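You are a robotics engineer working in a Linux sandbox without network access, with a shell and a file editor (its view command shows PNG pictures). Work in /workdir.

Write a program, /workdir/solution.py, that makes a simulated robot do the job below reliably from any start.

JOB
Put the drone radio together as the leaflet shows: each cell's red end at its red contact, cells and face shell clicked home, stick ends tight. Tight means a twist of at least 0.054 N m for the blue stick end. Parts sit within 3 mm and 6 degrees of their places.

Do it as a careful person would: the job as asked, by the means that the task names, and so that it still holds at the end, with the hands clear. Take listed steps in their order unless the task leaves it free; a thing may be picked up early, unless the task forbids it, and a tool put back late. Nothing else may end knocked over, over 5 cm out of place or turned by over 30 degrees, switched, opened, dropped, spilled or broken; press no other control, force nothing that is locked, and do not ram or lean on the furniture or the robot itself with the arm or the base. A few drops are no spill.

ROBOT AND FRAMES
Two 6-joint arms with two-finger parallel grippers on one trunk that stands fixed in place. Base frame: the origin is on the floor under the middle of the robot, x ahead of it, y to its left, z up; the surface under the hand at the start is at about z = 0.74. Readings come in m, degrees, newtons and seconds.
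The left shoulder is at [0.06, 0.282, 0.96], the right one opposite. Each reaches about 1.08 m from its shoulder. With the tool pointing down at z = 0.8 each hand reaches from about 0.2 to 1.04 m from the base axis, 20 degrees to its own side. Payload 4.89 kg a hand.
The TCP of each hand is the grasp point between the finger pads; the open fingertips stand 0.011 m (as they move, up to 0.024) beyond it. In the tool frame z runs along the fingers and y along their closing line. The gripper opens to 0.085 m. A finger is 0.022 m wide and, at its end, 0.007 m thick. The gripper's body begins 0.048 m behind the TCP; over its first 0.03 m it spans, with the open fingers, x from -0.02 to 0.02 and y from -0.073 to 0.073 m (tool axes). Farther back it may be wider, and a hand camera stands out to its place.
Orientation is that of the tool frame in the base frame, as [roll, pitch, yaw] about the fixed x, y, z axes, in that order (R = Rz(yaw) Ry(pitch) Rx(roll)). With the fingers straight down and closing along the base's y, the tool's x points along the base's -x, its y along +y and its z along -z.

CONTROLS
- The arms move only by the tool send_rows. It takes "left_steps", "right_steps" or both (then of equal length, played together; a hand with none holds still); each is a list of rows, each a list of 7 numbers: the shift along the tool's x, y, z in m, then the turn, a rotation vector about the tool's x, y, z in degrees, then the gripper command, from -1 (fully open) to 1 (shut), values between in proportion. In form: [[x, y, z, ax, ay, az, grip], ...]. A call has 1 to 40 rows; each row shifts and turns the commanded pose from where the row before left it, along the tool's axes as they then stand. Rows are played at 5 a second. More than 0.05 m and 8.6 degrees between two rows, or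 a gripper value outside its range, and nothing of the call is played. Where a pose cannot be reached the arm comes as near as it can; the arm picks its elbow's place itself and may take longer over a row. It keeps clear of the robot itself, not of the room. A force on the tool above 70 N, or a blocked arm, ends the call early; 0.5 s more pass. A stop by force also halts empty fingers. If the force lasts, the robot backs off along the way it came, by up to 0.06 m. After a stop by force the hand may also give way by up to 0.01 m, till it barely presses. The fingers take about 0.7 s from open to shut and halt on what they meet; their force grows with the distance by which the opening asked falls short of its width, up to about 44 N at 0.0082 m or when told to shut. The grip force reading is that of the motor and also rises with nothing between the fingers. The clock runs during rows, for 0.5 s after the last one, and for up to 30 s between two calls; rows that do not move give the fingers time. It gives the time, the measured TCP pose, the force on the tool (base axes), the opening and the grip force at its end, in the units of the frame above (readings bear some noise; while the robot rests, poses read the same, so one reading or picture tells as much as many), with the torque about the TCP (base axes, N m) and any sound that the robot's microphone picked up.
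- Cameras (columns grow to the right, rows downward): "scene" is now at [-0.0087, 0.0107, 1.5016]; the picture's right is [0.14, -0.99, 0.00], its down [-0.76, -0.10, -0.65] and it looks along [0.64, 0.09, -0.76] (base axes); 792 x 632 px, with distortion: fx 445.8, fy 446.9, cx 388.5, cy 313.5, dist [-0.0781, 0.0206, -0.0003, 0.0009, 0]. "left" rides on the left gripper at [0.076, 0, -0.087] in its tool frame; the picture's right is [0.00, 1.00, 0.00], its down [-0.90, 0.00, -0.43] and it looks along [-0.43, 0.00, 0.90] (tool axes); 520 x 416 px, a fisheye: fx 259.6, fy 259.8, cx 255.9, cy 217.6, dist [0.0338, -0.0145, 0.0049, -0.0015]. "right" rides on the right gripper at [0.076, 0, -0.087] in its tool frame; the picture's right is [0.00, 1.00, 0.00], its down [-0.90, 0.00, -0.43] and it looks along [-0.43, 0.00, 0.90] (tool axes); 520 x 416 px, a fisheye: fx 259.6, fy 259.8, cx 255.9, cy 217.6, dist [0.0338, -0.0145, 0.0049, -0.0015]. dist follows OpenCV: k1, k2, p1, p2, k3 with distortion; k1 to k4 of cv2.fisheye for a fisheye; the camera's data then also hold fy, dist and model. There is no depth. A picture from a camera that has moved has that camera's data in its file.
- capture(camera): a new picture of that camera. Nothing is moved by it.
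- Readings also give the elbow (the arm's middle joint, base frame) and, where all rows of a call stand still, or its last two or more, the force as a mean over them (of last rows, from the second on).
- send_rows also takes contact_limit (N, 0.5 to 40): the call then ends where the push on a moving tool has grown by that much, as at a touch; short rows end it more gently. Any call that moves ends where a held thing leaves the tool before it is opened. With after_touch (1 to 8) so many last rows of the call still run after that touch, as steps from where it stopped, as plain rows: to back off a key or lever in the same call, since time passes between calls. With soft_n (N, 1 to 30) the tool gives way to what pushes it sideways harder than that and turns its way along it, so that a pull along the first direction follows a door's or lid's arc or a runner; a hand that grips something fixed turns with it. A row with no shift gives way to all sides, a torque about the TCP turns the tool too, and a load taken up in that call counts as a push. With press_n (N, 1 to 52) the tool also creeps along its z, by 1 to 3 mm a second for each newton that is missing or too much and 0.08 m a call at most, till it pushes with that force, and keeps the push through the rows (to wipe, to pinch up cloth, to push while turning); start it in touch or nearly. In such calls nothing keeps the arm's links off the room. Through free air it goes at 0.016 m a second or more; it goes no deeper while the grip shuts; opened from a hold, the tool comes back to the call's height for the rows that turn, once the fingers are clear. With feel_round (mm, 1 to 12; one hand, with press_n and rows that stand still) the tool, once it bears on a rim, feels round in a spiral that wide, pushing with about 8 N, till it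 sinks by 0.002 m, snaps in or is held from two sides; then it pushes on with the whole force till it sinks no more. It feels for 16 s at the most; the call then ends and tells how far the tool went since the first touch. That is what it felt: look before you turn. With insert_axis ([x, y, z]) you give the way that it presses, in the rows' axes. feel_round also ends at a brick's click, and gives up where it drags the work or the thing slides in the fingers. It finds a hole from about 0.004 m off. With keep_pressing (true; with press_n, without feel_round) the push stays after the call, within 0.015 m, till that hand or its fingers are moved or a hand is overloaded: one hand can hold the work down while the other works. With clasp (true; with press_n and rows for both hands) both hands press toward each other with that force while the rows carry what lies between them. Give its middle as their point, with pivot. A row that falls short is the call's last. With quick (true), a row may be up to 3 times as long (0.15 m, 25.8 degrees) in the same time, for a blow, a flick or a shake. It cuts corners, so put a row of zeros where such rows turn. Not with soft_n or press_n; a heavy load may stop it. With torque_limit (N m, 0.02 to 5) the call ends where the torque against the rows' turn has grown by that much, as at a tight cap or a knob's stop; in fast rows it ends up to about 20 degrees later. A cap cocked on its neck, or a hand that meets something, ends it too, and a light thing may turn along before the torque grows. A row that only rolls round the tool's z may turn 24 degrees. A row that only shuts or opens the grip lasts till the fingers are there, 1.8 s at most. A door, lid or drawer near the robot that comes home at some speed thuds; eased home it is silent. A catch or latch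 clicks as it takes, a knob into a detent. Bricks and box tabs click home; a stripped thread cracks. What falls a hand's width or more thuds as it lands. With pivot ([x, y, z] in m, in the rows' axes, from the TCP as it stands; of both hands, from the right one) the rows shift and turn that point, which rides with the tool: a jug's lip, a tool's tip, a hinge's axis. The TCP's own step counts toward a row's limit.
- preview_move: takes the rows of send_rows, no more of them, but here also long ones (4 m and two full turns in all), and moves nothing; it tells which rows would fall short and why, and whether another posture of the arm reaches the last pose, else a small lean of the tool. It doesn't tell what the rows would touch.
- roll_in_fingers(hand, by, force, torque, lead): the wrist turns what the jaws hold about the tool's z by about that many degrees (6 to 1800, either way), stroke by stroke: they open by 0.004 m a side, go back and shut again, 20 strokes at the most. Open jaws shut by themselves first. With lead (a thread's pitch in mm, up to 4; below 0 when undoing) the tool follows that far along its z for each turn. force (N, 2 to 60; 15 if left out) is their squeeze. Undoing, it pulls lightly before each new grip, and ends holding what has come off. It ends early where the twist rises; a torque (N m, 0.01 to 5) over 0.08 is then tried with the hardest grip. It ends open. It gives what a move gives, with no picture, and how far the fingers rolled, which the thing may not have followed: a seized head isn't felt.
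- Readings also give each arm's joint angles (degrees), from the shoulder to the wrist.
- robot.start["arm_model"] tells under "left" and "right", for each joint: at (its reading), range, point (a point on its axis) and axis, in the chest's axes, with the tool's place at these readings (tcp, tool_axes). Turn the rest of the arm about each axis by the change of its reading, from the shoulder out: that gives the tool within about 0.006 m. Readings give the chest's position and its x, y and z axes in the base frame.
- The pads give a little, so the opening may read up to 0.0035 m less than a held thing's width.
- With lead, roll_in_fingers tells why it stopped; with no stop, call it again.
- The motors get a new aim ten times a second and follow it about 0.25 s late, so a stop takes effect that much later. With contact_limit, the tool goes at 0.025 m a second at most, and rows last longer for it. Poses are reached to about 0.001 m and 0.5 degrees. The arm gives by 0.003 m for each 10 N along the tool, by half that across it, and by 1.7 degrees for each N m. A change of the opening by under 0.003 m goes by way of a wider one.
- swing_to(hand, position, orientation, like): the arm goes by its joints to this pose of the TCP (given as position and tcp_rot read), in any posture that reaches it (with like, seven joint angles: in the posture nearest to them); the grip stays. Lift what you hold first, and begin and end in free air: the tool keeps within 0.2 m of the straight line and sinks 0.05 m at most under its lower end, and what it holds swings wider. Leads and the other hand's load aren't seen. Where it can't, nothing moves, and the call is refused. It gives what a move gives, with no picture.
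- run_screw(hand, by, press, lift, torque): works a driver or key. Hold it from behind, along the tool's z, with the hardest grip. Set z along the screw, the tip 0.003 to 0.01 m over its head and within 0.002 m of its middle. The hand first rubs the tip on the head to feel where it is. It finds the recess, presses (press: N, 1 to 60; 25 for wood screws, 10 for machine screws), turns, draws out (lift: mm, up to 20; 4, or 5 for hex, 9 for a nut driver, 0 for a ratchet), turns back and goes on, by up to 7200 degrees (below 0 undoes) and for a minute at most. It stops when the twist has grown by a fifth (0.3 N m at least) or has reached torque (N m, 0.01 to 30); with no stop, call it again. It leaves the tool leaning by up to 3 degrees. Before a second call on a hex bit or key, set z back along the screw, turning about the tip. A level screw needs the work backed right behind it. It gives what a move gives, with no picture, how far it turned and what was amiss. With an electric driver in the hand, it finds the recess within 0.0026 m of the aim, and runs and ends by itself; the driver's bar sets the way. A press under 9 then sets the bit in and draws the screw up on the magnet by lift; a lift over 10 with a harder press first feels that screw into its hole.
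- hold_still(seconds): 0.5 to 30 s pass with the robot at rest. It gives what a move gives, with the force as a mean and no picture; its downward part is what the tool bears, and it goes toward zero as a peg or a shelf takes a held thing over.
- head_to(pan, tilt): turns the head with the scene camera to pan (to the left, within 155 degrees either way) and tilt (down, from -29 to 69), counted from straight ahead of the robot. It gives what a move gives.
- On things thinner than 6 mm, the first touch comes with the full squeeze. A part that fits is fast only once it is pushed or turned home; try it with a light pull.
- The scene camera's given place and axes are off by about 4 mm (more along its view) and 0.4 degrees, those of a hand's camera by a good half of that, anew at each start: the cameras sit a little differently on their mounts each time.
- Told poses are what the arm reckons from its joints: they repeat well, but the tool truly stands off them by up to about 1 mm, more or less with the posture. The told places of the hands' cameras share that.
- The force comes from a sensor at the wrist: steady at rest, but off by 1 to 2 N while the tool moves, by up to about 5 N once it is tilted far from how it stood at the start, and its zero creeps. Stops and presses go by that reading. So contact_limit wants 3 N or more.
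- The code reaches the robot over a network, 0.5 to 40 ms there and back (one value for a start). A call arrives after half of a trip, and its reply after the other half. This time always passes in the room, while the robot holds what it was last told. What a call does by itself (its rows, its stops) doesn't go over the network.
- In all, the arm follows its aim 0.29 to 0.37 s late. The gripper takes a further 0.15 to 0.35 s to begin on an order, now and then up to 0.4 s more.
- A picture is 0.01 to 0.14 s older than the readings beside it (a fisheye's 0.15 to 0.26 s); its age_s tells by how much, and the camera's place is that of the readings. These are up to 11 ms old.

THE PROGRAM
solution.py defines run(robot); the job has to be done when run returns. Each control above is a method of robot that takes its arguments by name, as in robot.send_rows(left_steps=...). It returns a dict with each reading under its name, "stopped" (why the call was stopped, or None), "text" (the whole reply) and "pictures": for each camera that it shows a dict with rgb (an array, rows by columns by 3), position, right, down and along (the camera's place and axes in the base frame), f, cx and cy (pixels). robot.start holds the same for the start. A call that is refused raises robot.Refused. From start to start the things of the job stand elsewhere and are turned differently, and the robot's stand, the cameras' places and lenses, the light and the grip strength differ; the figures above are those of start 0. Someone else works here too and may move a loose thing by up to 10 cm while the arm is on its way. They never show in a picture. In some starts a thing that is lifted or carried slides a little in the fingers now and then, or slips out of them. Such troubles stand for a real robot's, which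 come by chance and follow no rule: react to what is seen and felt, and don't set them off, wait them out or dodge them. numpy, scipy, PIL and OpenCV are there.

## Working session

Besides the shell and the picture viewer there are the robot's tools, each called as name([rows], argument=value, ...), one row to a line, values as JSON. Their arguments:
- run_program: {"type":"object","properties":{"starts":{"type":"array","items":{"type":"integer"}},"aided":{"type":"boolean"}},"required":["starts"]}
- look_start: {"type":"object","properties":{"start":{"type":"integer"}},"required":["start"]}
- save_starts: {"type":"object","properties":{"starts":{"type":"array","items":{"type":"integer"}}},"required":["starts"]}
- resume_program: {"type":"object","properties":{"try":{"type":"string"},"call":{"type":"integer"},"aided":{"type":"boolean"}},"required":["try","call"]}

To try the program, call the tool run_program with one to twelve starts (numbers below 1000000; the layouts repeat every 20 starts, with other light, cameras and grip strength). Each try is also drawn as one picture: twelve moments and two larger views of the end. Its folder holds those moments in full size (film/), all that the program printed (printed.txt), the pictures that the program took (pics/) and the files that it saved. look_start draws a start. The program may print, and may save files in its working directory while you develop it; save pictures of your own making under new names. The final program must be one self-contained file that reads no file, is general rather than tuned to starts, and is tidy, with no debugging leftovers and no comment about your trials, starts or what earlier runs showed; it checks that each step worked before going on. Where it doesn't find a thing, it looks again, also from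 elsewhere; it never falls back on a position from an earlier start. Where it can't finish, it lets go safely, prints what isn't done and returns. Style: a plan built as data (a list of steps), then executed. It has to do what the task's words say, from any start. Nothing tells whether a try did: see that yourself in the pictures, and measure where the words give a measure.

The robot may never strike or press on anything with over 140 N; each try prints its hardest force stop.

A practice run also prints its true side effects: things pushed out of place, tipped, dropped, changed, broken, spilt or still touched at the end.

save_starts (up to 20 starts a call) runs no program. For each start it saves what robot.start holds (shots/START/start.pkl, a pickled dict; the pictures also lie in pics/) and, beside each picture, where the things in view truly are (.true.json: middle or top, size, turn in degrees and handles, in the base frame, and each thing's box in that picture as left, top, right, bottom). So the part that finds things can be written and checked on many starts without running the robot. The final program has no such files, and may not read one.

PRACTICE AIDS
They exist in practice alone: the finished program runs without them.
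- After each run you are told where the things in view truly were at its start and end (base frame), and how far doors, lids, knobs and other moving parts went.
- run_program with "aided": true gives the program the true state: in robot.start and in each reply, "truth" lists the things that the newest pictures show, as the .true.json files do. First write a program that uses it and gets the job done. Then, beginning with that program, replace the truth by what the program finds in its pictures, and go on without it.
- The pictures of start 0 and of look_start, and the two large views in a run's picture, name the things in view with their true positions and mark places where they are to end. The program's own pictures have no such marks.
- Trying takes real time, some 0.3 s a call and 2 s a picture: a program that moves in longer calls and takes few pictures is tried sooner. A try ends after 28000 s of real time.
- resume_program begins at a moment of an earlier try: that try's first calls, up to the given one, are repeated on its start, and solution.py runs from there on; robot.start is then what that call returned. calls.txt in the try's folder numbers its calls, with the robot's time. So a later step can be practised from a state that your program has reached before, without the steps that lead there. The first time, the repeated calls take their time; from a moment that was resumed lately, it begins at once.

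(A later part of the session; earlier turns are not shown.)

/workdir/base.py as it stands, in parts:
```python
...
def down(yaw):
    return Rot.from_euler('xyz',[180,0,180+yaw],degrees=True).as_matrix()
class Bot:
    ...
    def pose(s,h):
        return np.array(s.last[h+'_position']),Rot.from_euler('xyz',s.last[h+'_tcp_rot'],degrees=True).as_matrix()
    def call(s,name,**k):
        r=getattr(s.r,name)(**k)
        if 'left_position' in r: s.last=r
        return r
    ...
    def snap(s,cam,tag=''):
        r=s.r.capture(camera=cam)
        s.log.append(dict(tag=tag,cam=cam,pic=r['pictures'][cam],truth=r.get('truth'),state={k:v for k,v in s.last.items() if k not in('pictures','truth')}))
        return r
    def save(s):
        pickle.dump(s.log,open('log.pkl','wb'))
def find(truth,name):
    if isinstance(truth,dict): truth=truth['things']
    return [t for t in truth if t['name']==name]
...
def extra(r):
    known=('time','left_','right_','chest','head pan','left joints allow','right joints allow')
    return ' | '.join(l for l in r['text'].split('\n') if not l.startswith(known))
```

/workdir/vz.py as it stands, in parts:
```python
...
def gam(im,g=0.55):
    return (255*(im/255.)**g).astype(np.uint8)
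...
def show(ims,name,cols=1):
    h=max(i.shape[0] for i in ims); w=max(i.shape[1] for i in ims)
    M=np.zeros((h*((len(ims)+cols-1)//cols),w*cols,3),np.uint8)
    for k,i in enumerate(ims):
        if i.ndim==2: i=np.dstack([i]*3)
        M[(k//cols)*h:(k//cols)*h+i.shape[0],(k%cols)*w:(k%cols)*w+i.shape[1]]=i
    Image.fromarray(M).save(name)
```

```bash
cd /workdir; python3 -c "
from vz import *
np.set_printoptions(suppress=True,linewidth=200)
for s in range(0,20,2):
  S=pickle.load(open(f'shots/{s}/start.pkl','rb'))
  for h in ('left','right'):
    p=S['pictures'][h]; R=Rot.from_euler('xyz',S[h+'_tcp_rot'],degrees=True).as_matrix()
    print(s,h,np.round(R.T@(p['position']-S[h+'_position']),4),np.round(R.T@p['along'],4),p['f'],p['cx'],p['cy'],S[h+'_position'],S[h+'_tcp_rot'],int(p['rgb'].mean()))
  p=S['pictures']['scene']; print('     ',p['position'],p['f'],S['head pan, tilt'],S['chest position'])
"
```

```text
0 left [ 0.0754  0.0002 -0.0873] [-0.4303  0.0002  0.9027] 259.6 255.9 217.6 [0.6812, 0.2869, 1.0428] [-180.0, 0.0, -180.0] 102
0 right [ 0.0754 -0.0004 -0.0871] [-0.4305  0.0011  0.9026] 259.6 255.9 217.6 [0.5713, -0.2579, 1.0765] [-180.0, 0.0, 180.0] 98
      [-0.0087  0.0107  1.5016] 445.8 [7.9, 49.7] [0.0, -0.0001, 0.9599]
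2 left [ 0.0758 -0.0001 -0.0872] [-0.4296  0.0009  0.903 ] 259.6 255.9 217.6 [0.6195, 0.2348, 1.0668] [-180.0, 0.0, 180.0] 103
2 right [ 0.0755  0.0006 -0.087 ] [-0.4284  0.0014  0.9035] 259.6 255.9 217.6 [0.556, -0.3147, 1.0802] [180.0, 0.1, -180.0] 101
      [-0.0095  0.0237  1.5047] 404.5 [17.2, 47.4] [-0.0001, 0.0001, 0.96]
4 left [ 0.0755 -0.0001 -0.0873] [-0.4297  0.0016  0.903 ] 259.6 255.9 217.6 [0.5414, 0.2765, 1.0056] [180.0, -0.1, 179.9] 96
4 right [ 0.0756 -0.0008 -0.0871] [-0.4296  0.0008  0.903 ] 259.6 255.9 217.6 [0.6989, -0.2463, 1.0018] [180.0, 0.0, -180.0] 105
      [-0.0091  0.0161  1.5023] 386.3 [11.8, 49.2] [0.0, 0.0, 0.9601]
6 left [ 0.0754  0.0002 -0.0874] [-0.4281 -0.0003  0.9037] 259.6 255.9 217.6 [0.574, 0.2368, 1.008] [180.0, 0.0, -180.0] 104
6 right [ 0.0751 -0.0002 -0.0874] [-0.4291 -0.      0.9033] 259.6 255.9 217.6 [0.6425, -0.2966, 1.0351] [180.0, -0.1, 180.0] 103
      [-0.0088  0.018   1.5034] 396.9 [13.1, 48.4] [-0.0001, 0.0, 0.9601]
8 left [ 0.0756  0.0003 -0.0873] [-0.4313  0.0008  0.9022] 259.6 255.9 217.6 [0.5259, 0.1935, 1.0446] [180.0, 0.0, -180.0] 107
8 right [ 0.0756 -0.0006 -0.0872] [-0.431   0.0012  0.9023] 259.6 255.9 217.6 [0.6566, -0.3284, 1.0631] [180.0, 0.0, -180.0] 99
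      [-0.0115  0.0186  1.4998] 434.9 [14.0, 51.0] [-0.0, 0.0001, 0.96]
10 left [ 0.0757  0.     -0.0871] [-0.43    0.0005  0.9029] 259.6 255.9 217.6 [0.6739, 0.367, 1.0487] [180.0, 0.0, 180.0] 90
10 right [ 0.0761  0.0004 -0.087 ] [-0.4303  0.0004  0.9028] 259.6 255.9 217.6 [0.5303, -0.1795, 1.0326] [180.0, -0.1, -180.0] 103
      [-0.0112  0.0087  1.4978] 401.8 [6.6, 52.5] [-0.0001, 0.0001, 0.9601]
12 left [ 0.0759  0.0004 -0.0874] [-0.4303 -0.0001  0.9027] 259.6 255.9 217.6 [0.5778, 0.2707, 1.0271] [-179.9, 0.0, 179.9] 111
12 right [ 0.0753 -0.0003 -0.087 ] [-0.4297  0.0002  0.9029] 259.6 255.9 217.6 [0.5417, -0.1434, 1.0498] [-180.0, 0.0, 180.0] 116
      [-0.0173  0.035   1.5002] 332.8 [27.0, 50.7] [-0.0001, 0.0, 0.9599]
14 left [ 0.0756 -0.0001 -0.0876] [-0.4314  0.0005  0.9022] 259.6 255.9 217.6 [0.6191, 0.4445, 1.0755] [179.9, -0.1, -180.0] 98
14 right [ 0.0763 -0.0001 -0.0871] [-0.4314  0.0016  0.9022] 259.6 255.9 217.6 [0.5586, -0.0518, 1.0165] [-180.0, 0.0, 179.9] 113
      [-0.0142  0.0187  1.4963] 436.7 [14.6, 53.7] [0.0, 0.0001, 0.96]
16 left [ 0.0754 -0.0003 -0.0873] [-0.4291 -0.0009  0.9033] 259.6 255.9 217.6 [0.5244, 0.1975, 0.9962] [180.0, 0.0, 180.0] 94
16 right [ 0.0761  0.0003 -0.0868] [-0.4294 -0.0008  0.9031] 259.6 255.9 217.6 [0.5365, -0.1607, 1.0427] [180.0, 0.0, -179.9] 103
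      [-0.011   0.0133  1.4989] 421.5 [10.0, 51.7] [-0.0, -0.0, 0.9601]
18 left [ 0.0756  0.0004 -0.0871] [-0.4303 -0.0008  0.9027] 259.6 255.9 217.6 [0.5342, 0.2787, 1.0158] [-180.0, 0.0, -180.0] 109
18 right [ 0.0756 -0.0007 -0.0869] [-0.4309 -0.0001  0.9024] 259.6 255.9 217.6 [0.5163, -0.2175, 1.0656] [180.0, 0.0, -180.0] 125
      [-0.0067  0.011   1.5046] 329.2 [7.9, 47.5] [0.0001, -0.0001, 0.96]
```

```bash
cd /workdir; cat >> base.py <<'E'
class Arm:
    def __init__(s,b,h):
        s.b=b;s.h=h;s.p,s.R=b.pose(h);s.g=-1;s.out=None
    def mk(s,p,R,step,turn):
        rv=Rot.from_matrix(s.R.T@R).as_rotvec(); p0=s.p.copy(); R0=s.R.copy()
        n=int(max(1,np.ceil(np.linalg.norm(p-p0)/step-1e-6),np.ceil(np.degrees(np.linalg.norm(rv))/turn)))
        rows=[]
        for i in range(1,n+1):
            d=np.round(s.R.T@(p0+(p-p0)*i/n-s.p),4)
            w=np.round(Rot.from_matrix(s.R.T@R0@Rot.from_rotvec(rv*i/n).as_matrix()).as_rotvec(degrees=True),2)
            s.p=s.p+s.R@d; s.R=s.R@Rot.from_rotvec(w,degrees=True).as_matrix()
            rows.append([*map(float,d),*map(float,w),float(s.g)])
        return rows
    def send(s,rows,**k):
        while rows:
            r=s.b.call('send_rows',**{s.h+'_steps':rows[:40]},**k); rows=rows[40:]
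            if r['stopped']: s.p=s.b.pose(s.h)[0]; break
        return r
    def go(s,p,yaw=None,step=0.04,settle=0,R=None,**k):
        if R is None: R=s.R if yaw is None else down(yaw)
        return s.send(s.mk(np.array(p,float),R,step,8)+[[0]*6+[float(s.g)]]*settle,**k)
    def up(s,z,**k): return s.go([s.p[0],s.p[1],z],**k)
    def gap(s,w):
        s.g=1 if w<=0 else float(np.clip(1-w/0.0426,-1,1)); return s.send([[0]*6+[s.g]])
def short(r,h):
    e=extra(r).replace('the force on the tool changed by as much as was asked; the commanded pose now lies on the row\'s line, as far along as the tool got','touch')
    return f"p={r[h+'_position']} rot={r[h+'_tcp_rot']} F={r.get(h+'_mean force') or r[h+'_contact_force']} T={r[h+'_ft_torque']} gap={r[h+'_finger_gap']} gf={r[h+'_grasp_force']} {e}"
def Wp(c,yaw,x,y):
    a=np.radians(yaw); return np.array([c[0]+x*np.cos(a)-y*np.sin(a),c[1]+x*np.sin(a)+y*np.cos(a)])
E
cat base.py > solution.py; cat >> solution.py <<'E'
def run(robot):
    b=Bot(robot); h='left'; a=Arm(b,h)
    out=open('out.txt','w')
    def pr(t,r=None): print(t,short(r or b.last,h),file=out,flush=True)
    Arm(b,'right').go([0.45,-0.45,1.05])
    cb=[0.66117,0.10447]; yb=-177.28
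    def truth(name,near):
        r=robot.capture(camera='scene'); r2=robot.capture(camera=h)
        T=find(r['truth'],name)+find(r2['truth'],name)
        return min(T,key=lambda t:np.linalg.norm(np.array(t['centre'][:2])-near[:2]))
    def pick(name,near,dyaw,dz,w):
        t=truth(name,np.array(near)); a.up(0.85); a.go([*t['centre'][:2],0.85],(t['yaw']+dyaw))
        a.gap(w); a.up(0.82)
        t=truth(name,np.array(near)); print(t,file=out)
        a.go([*t['centre'][:2],0.82],t['yaw']+dyaw); b.snap(h,'pre '+name)
        a.up(t['centre'][2]+dz,step=0.01,settle=1); pr('down'); a.gap(0); pr('shut')
        a.up(0.85,step=0.02,settle=2); pr('lifted'); b.snap(h,'held '+name)
    def place(xy,yaw,z0,z1,fmax,w,name):
        a.go([*xy,0.85],yaw); a.up(z0+0.006,step=0.02,settle=1); b.snap(h,'over '+name)
        for z in np.arange(z0,z1,-0.001):
            r=a.up(z,settle=2); pr(f'  z={z:.4f}')
            if r[h+'_contact_force'][2]>fmax or r['stopped']: break
        a.up(b.pose(h)[0][2]+0.0003); b.snap(h,'in '+name)
        if w: a.gap(w); pr('open'); a.up(0.85,step=0.02); a.gap(0.085); b.snap(h,'after '+name); print(truth(name,np.array(xy)),file=out)
    pick('lithium cell',[0.596,-0.033],180,0.0172,0.035)
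    place(Wp(cb,yb,0.04,-0.031),yb+180,0.788,0.755,40,0.026,'lithium cell')
    pick('lithium cell',[0.517,0.072],-180,0.0172,0.035)
    place(Wp(cb,yb,-0.04,-0.031),yb+180,0.784,0.755,40,0.026,'lithium cell')
    pick('stick gimbal',[0.704,-0.019],90,0.0107,0.06)
    place(Wp(cb,yb,0.048,0.022),yb+180,0.785,0.755,15,0.048,'stick gimbal')
    pick('stick gimbal',[0.682,-0.222],-90,0.0107,0.06)
    place(Wp(cb,yb,-0.048,0.022),yb+180,0.785,0.755,15,0.048,'stick gimbal')
    pick('radio face shell',[0.624,0.272],90,0.0287,0.03)
    place(np.array(cb),yb+90,0.806,0.775,45,0.03,'radio face shell')
    b.save()
E
```

```text
(no output)
```

run_program(starts=[0], aided=true)

```text
start 0: the program ran to its end; ended at 247 s after 224 calls; force stops 1, the hardest at 70 N; side effects: none; picture: runs/006_start0/film.png
truly, at the start (base frame, m): radio back shell middle [0.662, 0.094, 0.751], turned -177.0 degrees; stick gimbal middle [0.682, -0.222, 0.762], turned 78.0 degrees; stick gimbal middle [0.704, -0.019, 0.762], turned -87.0 degrees; lithium cell middle [0.517, 0.072, 0.757], turned 82.0 degrees; lithium cell middle [0.596, -0.033, 0.749], turned -73.0 degrees; radio face shell middle [0.624, 0.272, 0.757], turned -5.0 degrees; blue stick end middle [0.664, -0.077, 0.749], turned -37.0 degrees; blue stick end middle [0.742, -0.082, 0.749], turned -132.0 degrees; red plug middle [0.62, -0.272, 0.746], turned 180.0 degrees; blue plug middle [0.565, -0.317, 0.746], turned 180.0 degrees; green plug middle [0.51, -0.28, 0.746], turned 180.0 degrees; yellow plug middle [0.675, -0.33, 0.746], turned 180.0 degrees; purple spacer middle [0.688, 0.511, 0.763], turned -90.0 degrees; purple spacer middle [0.638, 0.511, 0.763], turned -90.0 degrees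; purple spacer middle [0.738, 0.511, 0.763], turned -90.0 degrees; peg block middle [0.67, -0.135, 0.747], turned -90.0 degrees
truly, at the end (base frame, m): radio back shell middle [0.669, 0.089, 0.751], turned -168.0 degrees; stick gimbal middle [0.682, -0.222, 0.762], turned 78.0 degrees; stick gimbal middle [0.599, 0.079, 0.776], turned -99.0 degrees; lithium cell middle [0.683, 0.153, 0.761], turned 176.0 degrees; lithium cell middle [0.631, 0.061, 0.76], turned -132.0 degrees; radio face shell middle [0.679, 0.266, 0.757], turned -5.0 degrees; blue stick end middle [0.664, -0.077, 0.749], turned -37.0 degrees; blue stick end middle [0.742, -0.082, 0.749], turned -132.0 degrees; cell rest middle [0.523, 0.02, 0.749], turned -92.0 degrees; radio leaflet middle [0.882, 0.013, 0.873], turned -95.0 degrees; peg block middle [0.67, -0.135, 0.747], turned -90.0 degrees; blue plug middle [0.565, -0.317, 0.746], turned 180.0 degrees; green plug middle [0.51, -0.28, 0.746], turned 180.0 degrees; red plug middle [0.62, -0.272, 0.746], turned 180.0 degrees; yellow plug middle [0.675, -0.33, 0.746], turned 180.0 degrees; purple spacer middle [0.688, 0.511, 0.763], turned -90.0 degrees
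```

```bash
cd /workdir; sed 's/rot=\[[^]]*\] //; s/, /,/g' runs/006_start0/out.txt | cut -c1-190 | awk '!/^  z=/ || !/F=\[[^,]*,[^,]*,-?0\./'
```

```text
{'name': 'lithium cell','centre': [0.596,-0.033,0.749],'size': [0.065,0.018,0.018],'yaw': -73.0,'tilt': 0,'foot_top_z': [0.74,0.758]}
down p=[0.5958,-0.0332,0.7664] F=[-0.6,0.2,0.0] T=[-0.01,-0.1,-0.03] gap=0.0356 gf=0.1 
shut p=[0.5957,-0.0332,0.7664] F=[-0.16,0.07,0.08] T=[0.02,-0.05,-0.04] gap=0.018 gf=43.7 
lifted p=[0.5958,-0.0333,0.8499] F=[-0.55,0.01,-0.58] T=[0.02,-0.04,-0.03] gap=0.018 gf=43.3 
  z=0.7670 p=[0.6178,0.1221,0.7676] F=[-0.42,0.09,1.88] T=[0.05,-0.08,0.0] gap=0.0 gf=36.0 
  z=0.7660 p=[0.6175,0.1221,0.7676] F=[-1.47,0.25,5.74] T=[0.04,-0.06,0.01] gap=0.0 gf=35.6 
  z=0.7650 p=[0.6175,0.1221,0.7675] F=[-1.57,-0.09,6.72] T=[0.0,-0.02,-0.01] gap=0.0 gf=35.1 
  z=0.7640 p=[0.6179,0.1221,0.7675] F=[-2.24,0.13,10.23] T=[0.1,0.07,-0.02] gap=0.0 gf=35.5 
  z=0.7630 p=[0.6177,0.1221,0.7675] F=[-2.58,0.32,11.95] T=[0.06,-0.06,-0.02] gap=0.0 gf=33.7 
  z=0.7620 p=[0.6176,0.1221,0.7675] F=[-3.01,0.64,14.95] T=[0.01,0.06,0.0] gap=0.0 gf=33.6 
  z=0.7610 p=[0.6175,0.1223,0.7676] F=[-3.29,0.4,18.09] T=[-0.01,-0.02,0.01] gap=0.0 gf=34.0 stops so far: 1,the hardest at 70 N | stopped in row 3 (left hand): the force on the tool passed 
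open p=[0.618,0.1222,0.7676] F=[-0.13,-0.29,0.39] T=[0.04,-0.07,-0.01] gap=0.0259 gf=0.0 stops so far: 1,the hardest at 70 N
{'name': 'lithium cell','centre': [0.626,0.065,0.76],'size': [0.065,0.018,0.018],'yaw': -139.0,'tilt': 79,'foot_top_z': [0.749,0.77]}
{'name': 'lithium cell','centre': [0.517,0.072,0.757],'size': [0.065,0.018,0.018],'yaw': 82.0,'tilt': 3,'foot_top_z': [0.748,0.766]}
down p=[0.5251,0.0594,0.7793] F=[-3.0,1.9,12.9] T=[-0.04,0.2,-0.03] gap=0.036 gf=2.5 stops so far: 1,the hardest at 70 N
shut p=[0.5247,0.0589,0.7809] F=[-4.4,1.16,16.0] T=[-0.12,0.09,-0.11] gap=0.0173 gf=44.3 stops so far: 1,the hardest at 70 N
lifted p=[0.5246,0.0597,0.8504] F=[-0.38,-0.01,-0.21] T=[-0.01,-0.01,-0.01] gap=0.0173 gf=43.8 stops so far: 1,the hardest at 70 N
  z=0.7840 p=[0.6984,0.1477,0.7891] F=[-0.62,0.45,10.93] T=[0.08,0.18,-0.02] gap=0.0169 gf=44.0 stops so far: 1,the hardest at 70 N
  z=0.7830 p=[0.6984,0.1476,0.7882] F=[-0.12,1.17,12.46] T=[0.07,0.02,-0.13] gap=0.0169 gf=43.7 stops so far: 1,the hardest at 70 N
  z=0.7820 p=[0.6984,0.1477,0.7881] F=[-0.53,1.59,13.4] T=[0.07,-0.01,-0.14] gap=0.0169 gf=43.8 stops so far: 1,the hardest at 70 N
  z=0.7810 p=[0.6983,0.1478,0.788] F=[-1.16,2.03,15.46] T=[0.08,0.0,-0.19] gap=0.0169 gf=43.6 stops so far: 1,the hardest at 70 N
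  z=0.7800 p=[0.6984,0.1479,0.7878] F=[-1.59,2.46,17.39] T=[0.05,0.02,-0.21] gap=0.0169 gf=43.6 stops so far: 1,the hardest at 70 N
  z=0.7790 p=[0.6986,0.1479,0.7877] F=[-2.07,2.55,19.38] T=[0.03,0.02,-0.24] gap=0.0169 gf=44.4 stops so far: 1,the hardest at 70 N
  z=0.7780 p=[0.6992,0.1481,0.7877] F=[-2.59,2.72,21.2] T=[0.04,0.03,-0.27] gap=0.0169 gf=43.9 stops so far: 1,the hardest at 70 N
  z=0.7770 p=[0.6993,0.1481,0.7876] F=[-1.12,3.11,22.79] T=[0.03,0.02,-0.3] gap=0.0169 gf=43.6 stops so far: 1,the hardest at 70 N
  z=0.7760 p=[0.6994,0.1481,0.7875] F=[-1.4,3.14,24.69] T=[0.1,0.02,-0.33] gap=0.0169 gf=43.9 stops so far: 1,the hardest at 70 N
  z=0.7750 p=[0.6996,0.1481,0.7874] F=[-2.07,3.25,27.05] T=[0.06,-0.01,-0.36] gap=0.0169 gf=43.6 stops so far: 1,the hardest at 70 N
  z=0.7740 p=[0.6998,0.148,0.7874] F=[-1.73,3.24,27.28] T=[0.09,-0.02,-0.37] gap=0.0169 gf=43.9 stops so far: 1,the hardest at 70 N
  z=0.7730 p=[0.7001,0.1479,0.7873] F=[-2.66,3.43,29.44] T=[0.05,0.0,-0.39] gap=0.0169 gf=44.1 stops so far: 1,the hardest at 70 N
  z=0.7720 p=[0.7001,0.1478,0.7872] F=[-0.84,3.65,31.22] T=[0.09,-0.07,-0.41] gap=0.0169 gf=43.4 stops so far: 1,the hardest at 70 N
  z=0.7710 p=[0.7002,0.1477,0.7871] F=[-1.48,3.84,33.32] T=[0.12,-0.04,-0.43] gap=0.0169 gf=43.4 stops so far: 1,the hardest at 70 N
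  z=0.7700 p=[0.7003,0.1476,0.787] F=[-1.83,4.02,35.53] T=[0.07,-0.02,-0.45] gap=0.0169 gf=44.0 stops so far: 1,the hardest at 70 N
  z=0.7690 p=[0.7004,0.1472,0.7864] F=[-2.33,3.79,37.4] T=[0.1,-0.17,-0.47] gap=0.0173 gf=43.4 stops so far: 1,the hardest at 70 N
  z=0.7680 p=[0.7008,0.1468,0.7856] F=[-1.8,1.19,37.24] T=[0.1,-0.19,-0.5] gap=0.0173 gf=44.3 stops so far: 1,the hardest at 70 N
  z=0.7670 p=[0.701,0.1467,0.7855] F=[-2.47,1.79,39.64] T=[0.08,-0.22,-0.52] gap=0.0173 gf=43.6 stops so far: 1,the hardest at 70 N
  z=0.7660 p=[0.7013,0.1466,0.7855] F=[-2.92,2.02,41.7] T=[0.09,-0.13,-0.53] gap=0.0173 gf=43.3 stops so far: 1,the hardest at 70 N
open p=[0.6983,0.1471,0.7854] F=[0.17,-0.52,0.54] T=[0.05,0.03,-0.01] gap=0.0256 gf=0.1 stops so far: 1,the hardest at 70 N
{'name': 'lithium cell','centre': [0.686,0.145,0.762],'size': [0.065,0.018,0.018],'yaw': -171.0,'tilt': 16,'foot_top_z': [0.75,0.773]}
{'name': 'stick gimbal','centre': [0.704,-0.019,0.762],'size': [0.04,0.04,0.045],'yaw': -87.0,'tilt': 0,'foot_top_z': [0.74,0.785]}
down p=[0.7222,-0.0084,0.7776] F=[-0.2,-2.7,9.2] T=[-0.29,-0.06,-0.01] gap=0.0612 gf=3.2 stops so far: 1,the hardest at 70 N
shut p=[0.7231,-0.0078,0.7819] F=[-1.07,-0.68,15.65] T=[-0.3,-0.07,-0.02] gap=0.0418 gf=43.4 stops so far: 1,the hardest at 70 N
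lifted p=[0.722,-0.0071,0.8501] F=[-0.5,-0.47,-0.61] T=[0.08,-0.1,0.01] gap=0.0418 gf=43.4 stops so far: 1,the hardest at 70 N
  z=0.7850 p=[0.6226,0.0798,0.7947] F=[-0.02,0.83,21.04] T=[-0.04,0.18,0.05] gap=0.0317 gf=40.8 stops so far: 1,the hardest at 70 N
open p=[0.6196,0.0801,0.7951] F=[0.58,-0.26,0.42] T=[0.04,-0.03,-0.01] gap=0.0479 gf=0.0 stops so far: 1,the hardest at 70 N
{'name': 'stick gimbal','centre': [0.597,0.075,0.776],'size': [0.04,0.04,0.045],'yaw': -103.0,'tilt': 5,'foot_top_z': [0.751,0.8]}
{'name': 'stick gimbal','centre': [0.682,-0.222,0.762],'size': [0.04,0.04,0.045],'yaw': 78.0,'tilt': 0,'foot_top_z': [0.74,0.785]}
down p=[0.7252,-0.2111,0.7735] F=[-0.1,-0.1,-0.5] T=[0.01,-0.03,0.0] gap=0.0601 gf=0.0 stops so far: 1,the hardest at 70 N
shut p=[0.7252,-0.2111,0.7737] F=[-0.02,-0.25,-0.25] T=[0.03,-0.01,-0.01] gap=0.0 gf=35.8 stops so far: 1,the hardest at 70 N
lifted p=[0.7252,-0.2108,0.851] F=[-0.5,-0.05,0.35] T=[0.1,0.01,-0.02] gap=0.0 gf=35.2 stops so far: 1,the hardest at 70 N
  z=0.7740 p=[0.7148,0.0969,0.7746] F=[0.19,-0.13,1.79] T=[0.05,-0.01,0.02] gap=0.0 gf=36.1 stops so far: 1,the hardest at 70 N
  z=0.7730 p=[0.7148,0.0969,0.7746] F=[0.13,-0.29,2.69] T=[0.04,0.06,0.03] gap=0.0 gf=36.1 stops so far: 1,the hardest at 70 N
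  z=0.7720 p=[0.7148,0.0969,0.7745] F=[-0.55,-0.42,4.84] T=[0.11,0.0,0.01] gap=0.0 gf=35.5 stops so far: 1,the hardest at 70 N
  z=0.7710 p=[0.7148,0.0969,0.7745] F=[-1.16,-0.14,7.06] T=[0.08,0.06,0.02] gap=0.0 gf=35.1 stops so far: 1,the hardest at 70 N
  z=0.7700 p=[0.7149,0.0968,0.7744] F=[-1.8,0.01,9.28] T=[0.11,0.07,0.03] gap=0.0 gf=35.3 stops so far: 1,the hardest at 70 N
  z=0.7690 p=[0.7149,0.0968,0.7744] F=[-2.44,0.48,11.18] T=[0.03,0.05,0.01] gap=0.0 gf=34.7 stops so far: 1,the hardest at 70 N
  z=0.7680 p=[0.715,0.0968,0.7743] F=[-3.07,0.76,13.11] T=[0.04,0.13,-0.02] gap=0.0 gf=35.3 stops so far: 1,the hardest at 70 N
open p=[0.7149,0.0967,0.7747] F=[0.35,-0.33,0.17] T=[0.09,0.06,-0.01] gap=0.0475 gf=0.0 stops so far: 1,the hardest at 70 N
{'name': 'stick gimbal','centre': [0.597,0.079,0.776],'size': [0.04,0.04,0.045],'yaw': -99.0,'tilt': 5,'foot_top_z': [0.751,0.8]}
{'name': 'radio face shell','centre': [0.69,0.266,0.757],'size': [0.17,0.118,0.034],'yaw': -5.0,'tilt': 0,'foot_top_z': [0.74,0.774]}
down p=[0.6759,0.2741,0.7958] F=[4.4,1.7,21.8] T=[0.03,-0.48,0.03] gap=0.0313 gf=4.8 stops so far: 1,the hardest at 70 N
shut p=[0.6743,0.2738,0.7972] F=[1.56,0.18,24.8] T=[-0.01,-0.13,0.0] gap=0.0 gf=33.8 stops so far: 1,the hardest at 70 N
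lifted p=[0.6715,0.2746,0.8021] F=[0.6,0.0,-1.1] T=[-0.01,0.03,0.02] gap=0.0 gf=32.5 stops so far: 1,the hardest at 70 N | stopped in row 3 (left hand): the held thing left the tool; the com
open p=[0.6833,0.1037,0.7749] F=[-0.12,-0.36,0.09] T=[0.09,-0.05,0.01] gap=0.0299 gf=0.1 stops so far: 1,the hardest at 70 N
{'name': 'radio face shell','centre': [0.679,0.266,0.757],'size': [0.17,0.118,0.034],'yaw': -5.0,'tilt': 0,'foot_top_z': [0.74,0.774]}
```

```bash
cd /workdir; sed -n 4,7p runs/006_start0/out.txt | cut -c1-600; grep -m1 -n "passed" runs/006_start0/out.txt | cut -c1-700; grep "left the tool" runs/006_start0/out.txt | cut -c150-700; python3 -c "
from vz import *
L=pickle.load(open('runs/006_start0/log.pkl','rb'))
for l in L[:5]: print(l['tag'],l['state']['text'].split('\n')[0:3],l['state']['stopped'],l['state']['left_finger_gap'],[(t['centre'],t['yaw']) for t in l['truth'] if 'cell' in t['name'] or 'back' in t['name']])
show([gam(l['pic']['rgb'],0.7) for l in L[:6]],'v/a.png',3)
"
```

```text
lifted p=[0.5958, -0.0333, 0.8499] rot=[-180.0, 0.1, -73.1] F=[-0.55, 0.01, -0.58] T=[0.02, -0.04, -0.03] gap=0.018 gf=43.3 
  z=0.7880 p=[0.6177, 0.1227, 0.7878] rot=[-179.7, 0.0, -170.0] F=[-0.23, -0.33, -0.13] T=[0.03, -0.05, 0.0] gap=0.0 gf=35.2 
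  z=0.7870 p=[0.6178, 0.1225, 0.7867] rot=[-179.7, 0.0, -170.0] F=[-0.32, 0.11, -0.16] T=[-0.05, -0.04, 0.0] gap=0.0 gf=35.7 
  z=0.7860 p=[0.6179, 0.1222, 0.7865] rot=[-179.7, 0.0, -170.0] F=[-0.1, -0.1, 0.02] T=[0.0, -0.03, 0.01] gap=0.0 gf=35.7 
32:  z=0.7610 p=[0.6175, 0.1223, 0.7676] rot=[-179.8, -0.1, -170.0] F=[-3.29, 0.4, 18.09] T=[-0.01, -0.02, 0.01] gap=0.0 gf=34.0 stops so far: 1, the hardest at 70 N | stopped in row 3 (left hand): the force on the tool passed its limit at 70 N (the readings are from after the stop); the commanded pose is now the measured one
0 N | stopped in row 3 (left hand): the held thing left the tool; the commanded pose is now the measured one
pre lithium cell ['time: 10.6', 'left_position: [0.5954, -0.0335, 0.8204]', 'left_tcp_rot: [-180.0, 0.1, -73.1]'] None 0.0356 [([0.662, 0.094, 0.751], -177.0), ([0.517, 0.072, 0.757], 82.0), ([0.596, -0.033, 0.749], -73.0), ([0.509, 0.021, 0.749], -98.0)]
held lithium cell ['time: 16.1', 'left_position: [0.5958, -0.0333, 0.8499]', 'left_tcp_rot: [-180.0, 0.1, -73.1]'] None 0.018 [([0.662, 0.094, 0.751], -177.0), ([0.517, 0.072, 0.757], 82.0), ([0.596, -0.033, 0.833], -74.0), ([0.509, 0.021, 0.749], -98.0)]
over lithium cell ['time: 21.1', 'left_position: [0.6178, 0.1224, 0.7936]', 'left_tcp_rot: [-179.7, -0.1, -170.0]'] None 0.0 [([0.662, 0.094, 0.751], -177.0), ([0.517, 0.072, 0.757], 82.0), ([0.616, 0.077, 0.76], -140.0), ([0.509, 0.021, 0.749], -98.0)]
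in lithium cell ['time: 59.0', 'left_position: [0.618, 0.1222, 0.7676]', 'left_tcp_rot: [-179.7, -0.1, -170.0]'] None 0.0 [([0.666, 0.092, 0.751], -177.0), ([0.517, 0.072, 0.757], 82.0), ([0.62, 0.076, 0.76], -140.0), ([0.509, 0.021, 0.749], -98.0)]
after lithium cell ['time: 64.1', 'left_position: [0.6181, 0.1226, 0.85]', 'left_tcp_rot: [-179.7, -0.1, -170.0]'] None 0.0853 [([0.667, 0.088, 0.751], -176.0), ([0.517, 0.072, 0.757], 82.0), ([0.626, 0.065, 0.76], -139.0), ([0.509, 0.021, 0.749], -98.0)]
```

View /workdir/v/a.png

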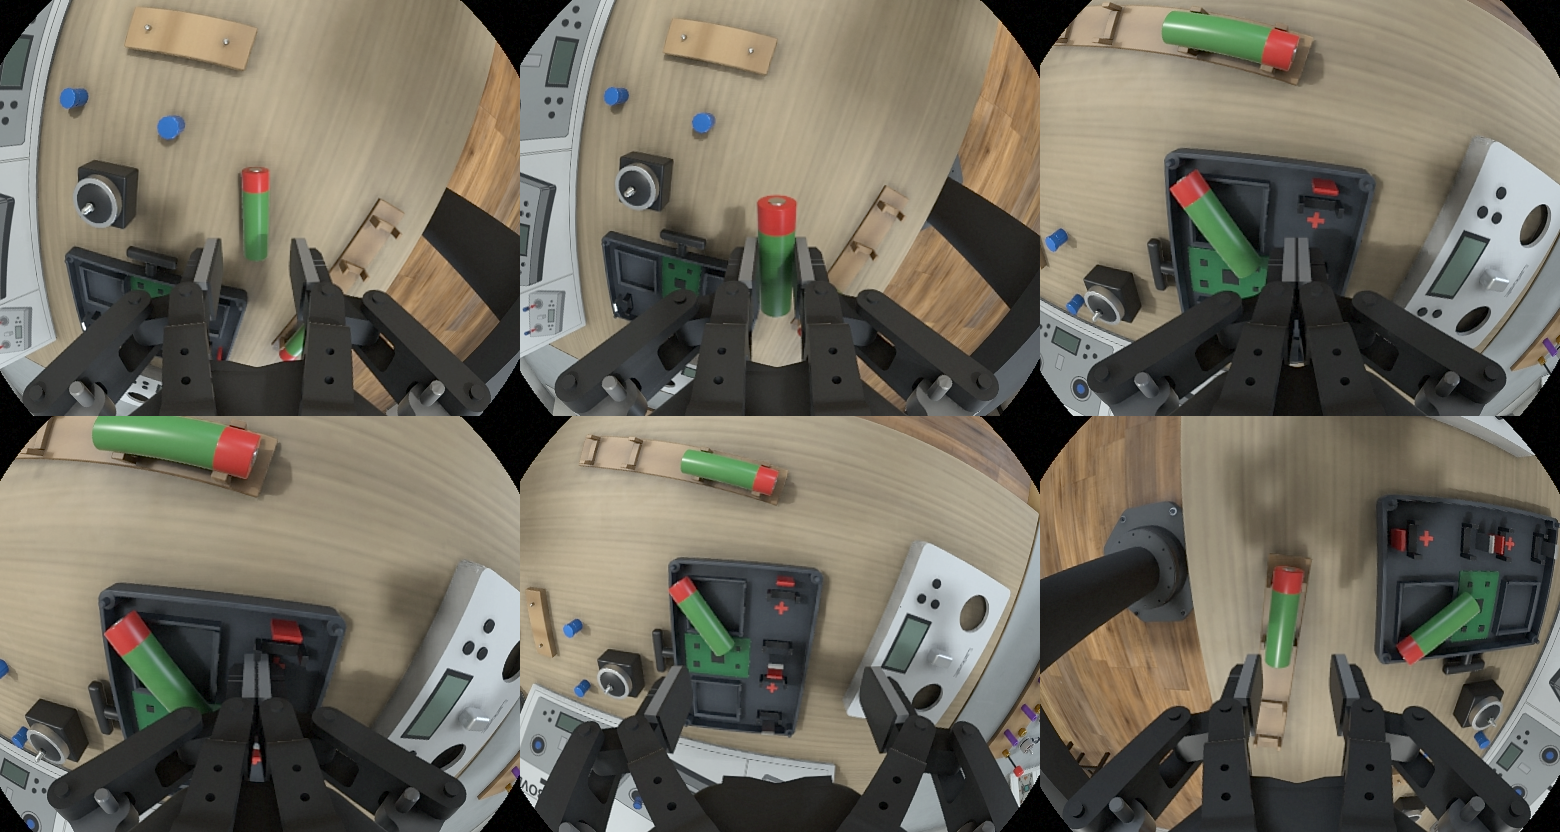

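```bash
cd /workdir; python3 - <<'E'
s=open('base.py').read()
s=s.replace("if r['stopped']: s.p=s.b.pose(s.h)[0]; break","if r['stopped']:\n                s.p,s.R=s.b.pose(s.h)\n                if 'left the tool' in r['stopped']: raise Drop()\n                break").replace("class Arm:","class Drop(Exception): pass\nclass Arm:")
open('base.py','w').write(s)
E
cat base.py > solution.py; cat >> solution.py <<'E'
def run(robot):
    b=Bot(robot); h='left'; a=Arm(b,h)
    out=open('out.txt','w')
    def pr(t,r=None): print(t,short(r or b.last,h),file=out,flush=True)
    Arm(b,'right').go([0.45,-0.45,1.05])
    cb=[0.66117,0.10447]; yb=-177.28
    def truth(name,near):
        r=robot.capture(camera='scene'); r2=robot.capture(camera=h)
        T=find(r['truth'],name)+find(r2['truth'],name)
        return min(T,key=lambda t:np.linalg.norm(np.array(t['centre'][:2])-near[:2]))
    def pick(name,near,dyaw,dz,w):
        t=truth(name,np.array(near)); a.up(0.85); a.go([*t['centre'][:2],0.85],(t['yaw']+dyaw))
        a.gap(w); a.up(0.82)
        t=truth(name,np.array(near)); print(t,file=out)
        a.go([*t['centre'][:2],0.82],t['yaw']+dyaw); b.snap(h,'pre '+name)
        a.up(t['centre'][2]+dz,step=0.01,settle=1); pr('down'); a.gap(0); pr('shut')
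        a.up(0.83,step=0.02,settle=2); pr('lifted'); b.snap(h,'held '+name)
    def place(xy,yaw,z0,z1,fmax,w,name):
        a.go([*xy,0.83],yaw); a.up(z0+0.006,step=0.02,settle=1); b.snap(h,'over '+name)
        for z in np.arange(z0,z1,-0.001):
            r=a.up(z,settle=2); pr(f'  z={z:.4f}')
            if r[h+'_contact_force'][2]>fmax or r['stopped']: break
        a.up(b.pose(h)[0][2]+0.0003); b.snap(h,'in '+name)
        if w: a.gap(w); pr('open'); a.up(0.85,step=0.02); a.gap(0.085); b.snap(h,'after '+name); print(truth(name,np.array(xy)),file=out)
    try:
        pick('lithium cell',[0.596,-0.033],180,0.0172,0.035)
        place(Wp(cb,yb,0.04,-0.031),yb+180,0.788,0.755,30,0.026,'lithium cell')
        pick('lithium cell',[0.517,0.072],-180,0.0172,0.035)
        place(Wp(cb,yb,-0.04,-0.031),yb+180,0.784,0.755,30,0.026,'lithium cell')
        pick('stick gimbal',[0.704,-0.019],90,0.0107,0.06)
        place(Wp(cb,yb,0.048,0.022),yb+180,0.785,0.755,10,0.048,'stick gimbal')
        pick('stick gimbal',[0.682,-0.222],-90,0.0107,0.06)
        place(Wp(cb,yb,-0.048,0.022),yb+180,0.785,0.755,10,0.048,'stick gimbal')
        pick('radio face shell',[0.624,0.272],90,0.0287,0.03)
        place(np.array(cb),yb-90,0.806,0.775,45,0.03,'radio face shell')
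    except Drop: print('DROP',b.last['time'],b.last['left_position'],file=out,flush=True)
    b.save()
E
cat > so.sh <<'E'
sed 's/rot=\[[^]]*\] //; s/, /,/g' $1/out.txt | cut -c1-200 | awk '!/^  z=/ || !/F=\[[^,]*,[^,]*,-?0\./ || /lick/'
E
```

```text
(no output)
```

run_program(starts=[20], aided=true)

```text
start 20: the program ran to its end; ended at 208 s after 206 calls; force stops 0; side effects: none; picture: runs/007_start20/film.png
truly, at the start (base frame, m): radio back shell middle [0.662, 0.094, 0.751], turned -177.0 degrees; stick gimbal middle [0.682, -0.222, 0.762], turned 78.0 degrees; stick gimbal middle [0.704, -0.019, 0.762], turned -87.0 degrees; lithium cell middle [0.517, 0.072, 0.757], turned 82.0 degrees; lithium cell middle [0.596, -0.033, 0.749], turned -73.0 degrees; radio face shell middle [0.624, 0.272, 0.757], turned -5.0 degrees; blue stick end middle [0.664, -0.077, 0.749], turned -37.0 degrees; blue stick end middle [0.742, -0.082, 0.749], turned -132.0 degrees; red plug middle [0.62, -0.272, 0.746], turned 180.0 degrees; cell rest middle [0.509, 0.021, 0.749], turned -98.0 degrees; blue plug middle [0.565, -0.317, 0.746], turned 180.0 degrees; yellow plug middle [0.675, -0.33, 0.746], turned 180.0 degrees; green plug middle [0.51, -0.28, 0.746], turned 180.0 degrees; peg block middle [0.67, -0.135, 0.747], turned -90.0 degrees; purple spacer middle [0.588, 0.511, 0.763], turned -90.0 degrees; purple spacer middle [0.638, 0.511, 0.763], turned -90.0 degrees
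truly, at the end (base frame, m): radio back shell middle [0.661, 0.093, 0.751], turned -177.0 degrees; stick gimbal middle [0.71, 0.084, 0.766], turned 93.0 degrees; stick gimbal middle [0.614, 0.079, 0.766], turned -87.0 degrees; lithium cell middle [0.699, 0.137, 0.757], turned -177.0 degrees; lithium cell middle [0.619, 0.133, 0.757], turned -177.0 degrees; radio face shell middle [0.621, 0.272, 0.757], turned -5.0 degrees; blue stick end middle [0.664, -0.077, 0.749], turned -37.0 degrees; blue stick end middle [0.742, -0.082, 0.749], turned -132.0 degrees; purple spacer middle [0.638, 0.511, 0.763], turned -90.0 degrees; purple spacer middle [0.588, 0.511, 0.763], turned -90.0 degrees; purple spacer middle [0.688, 0.511, 0.763], turned -90.0 degrees; purple spacer middle [0.738, 0.511, 0.763], turned -90.0 degrees; peg board middle [0.688, 0.535, 0.747], turned -90.0 degrees; cell rest middle [0.509, 0.021, 0.749], turned -98.0 degrees; brass thumb nut middle [0.638, 0.559, 0.753], turned -90.0 degrees; brass thumb nut middle [0.588, 0.559, 0.753], turned -90.0 degrees
```

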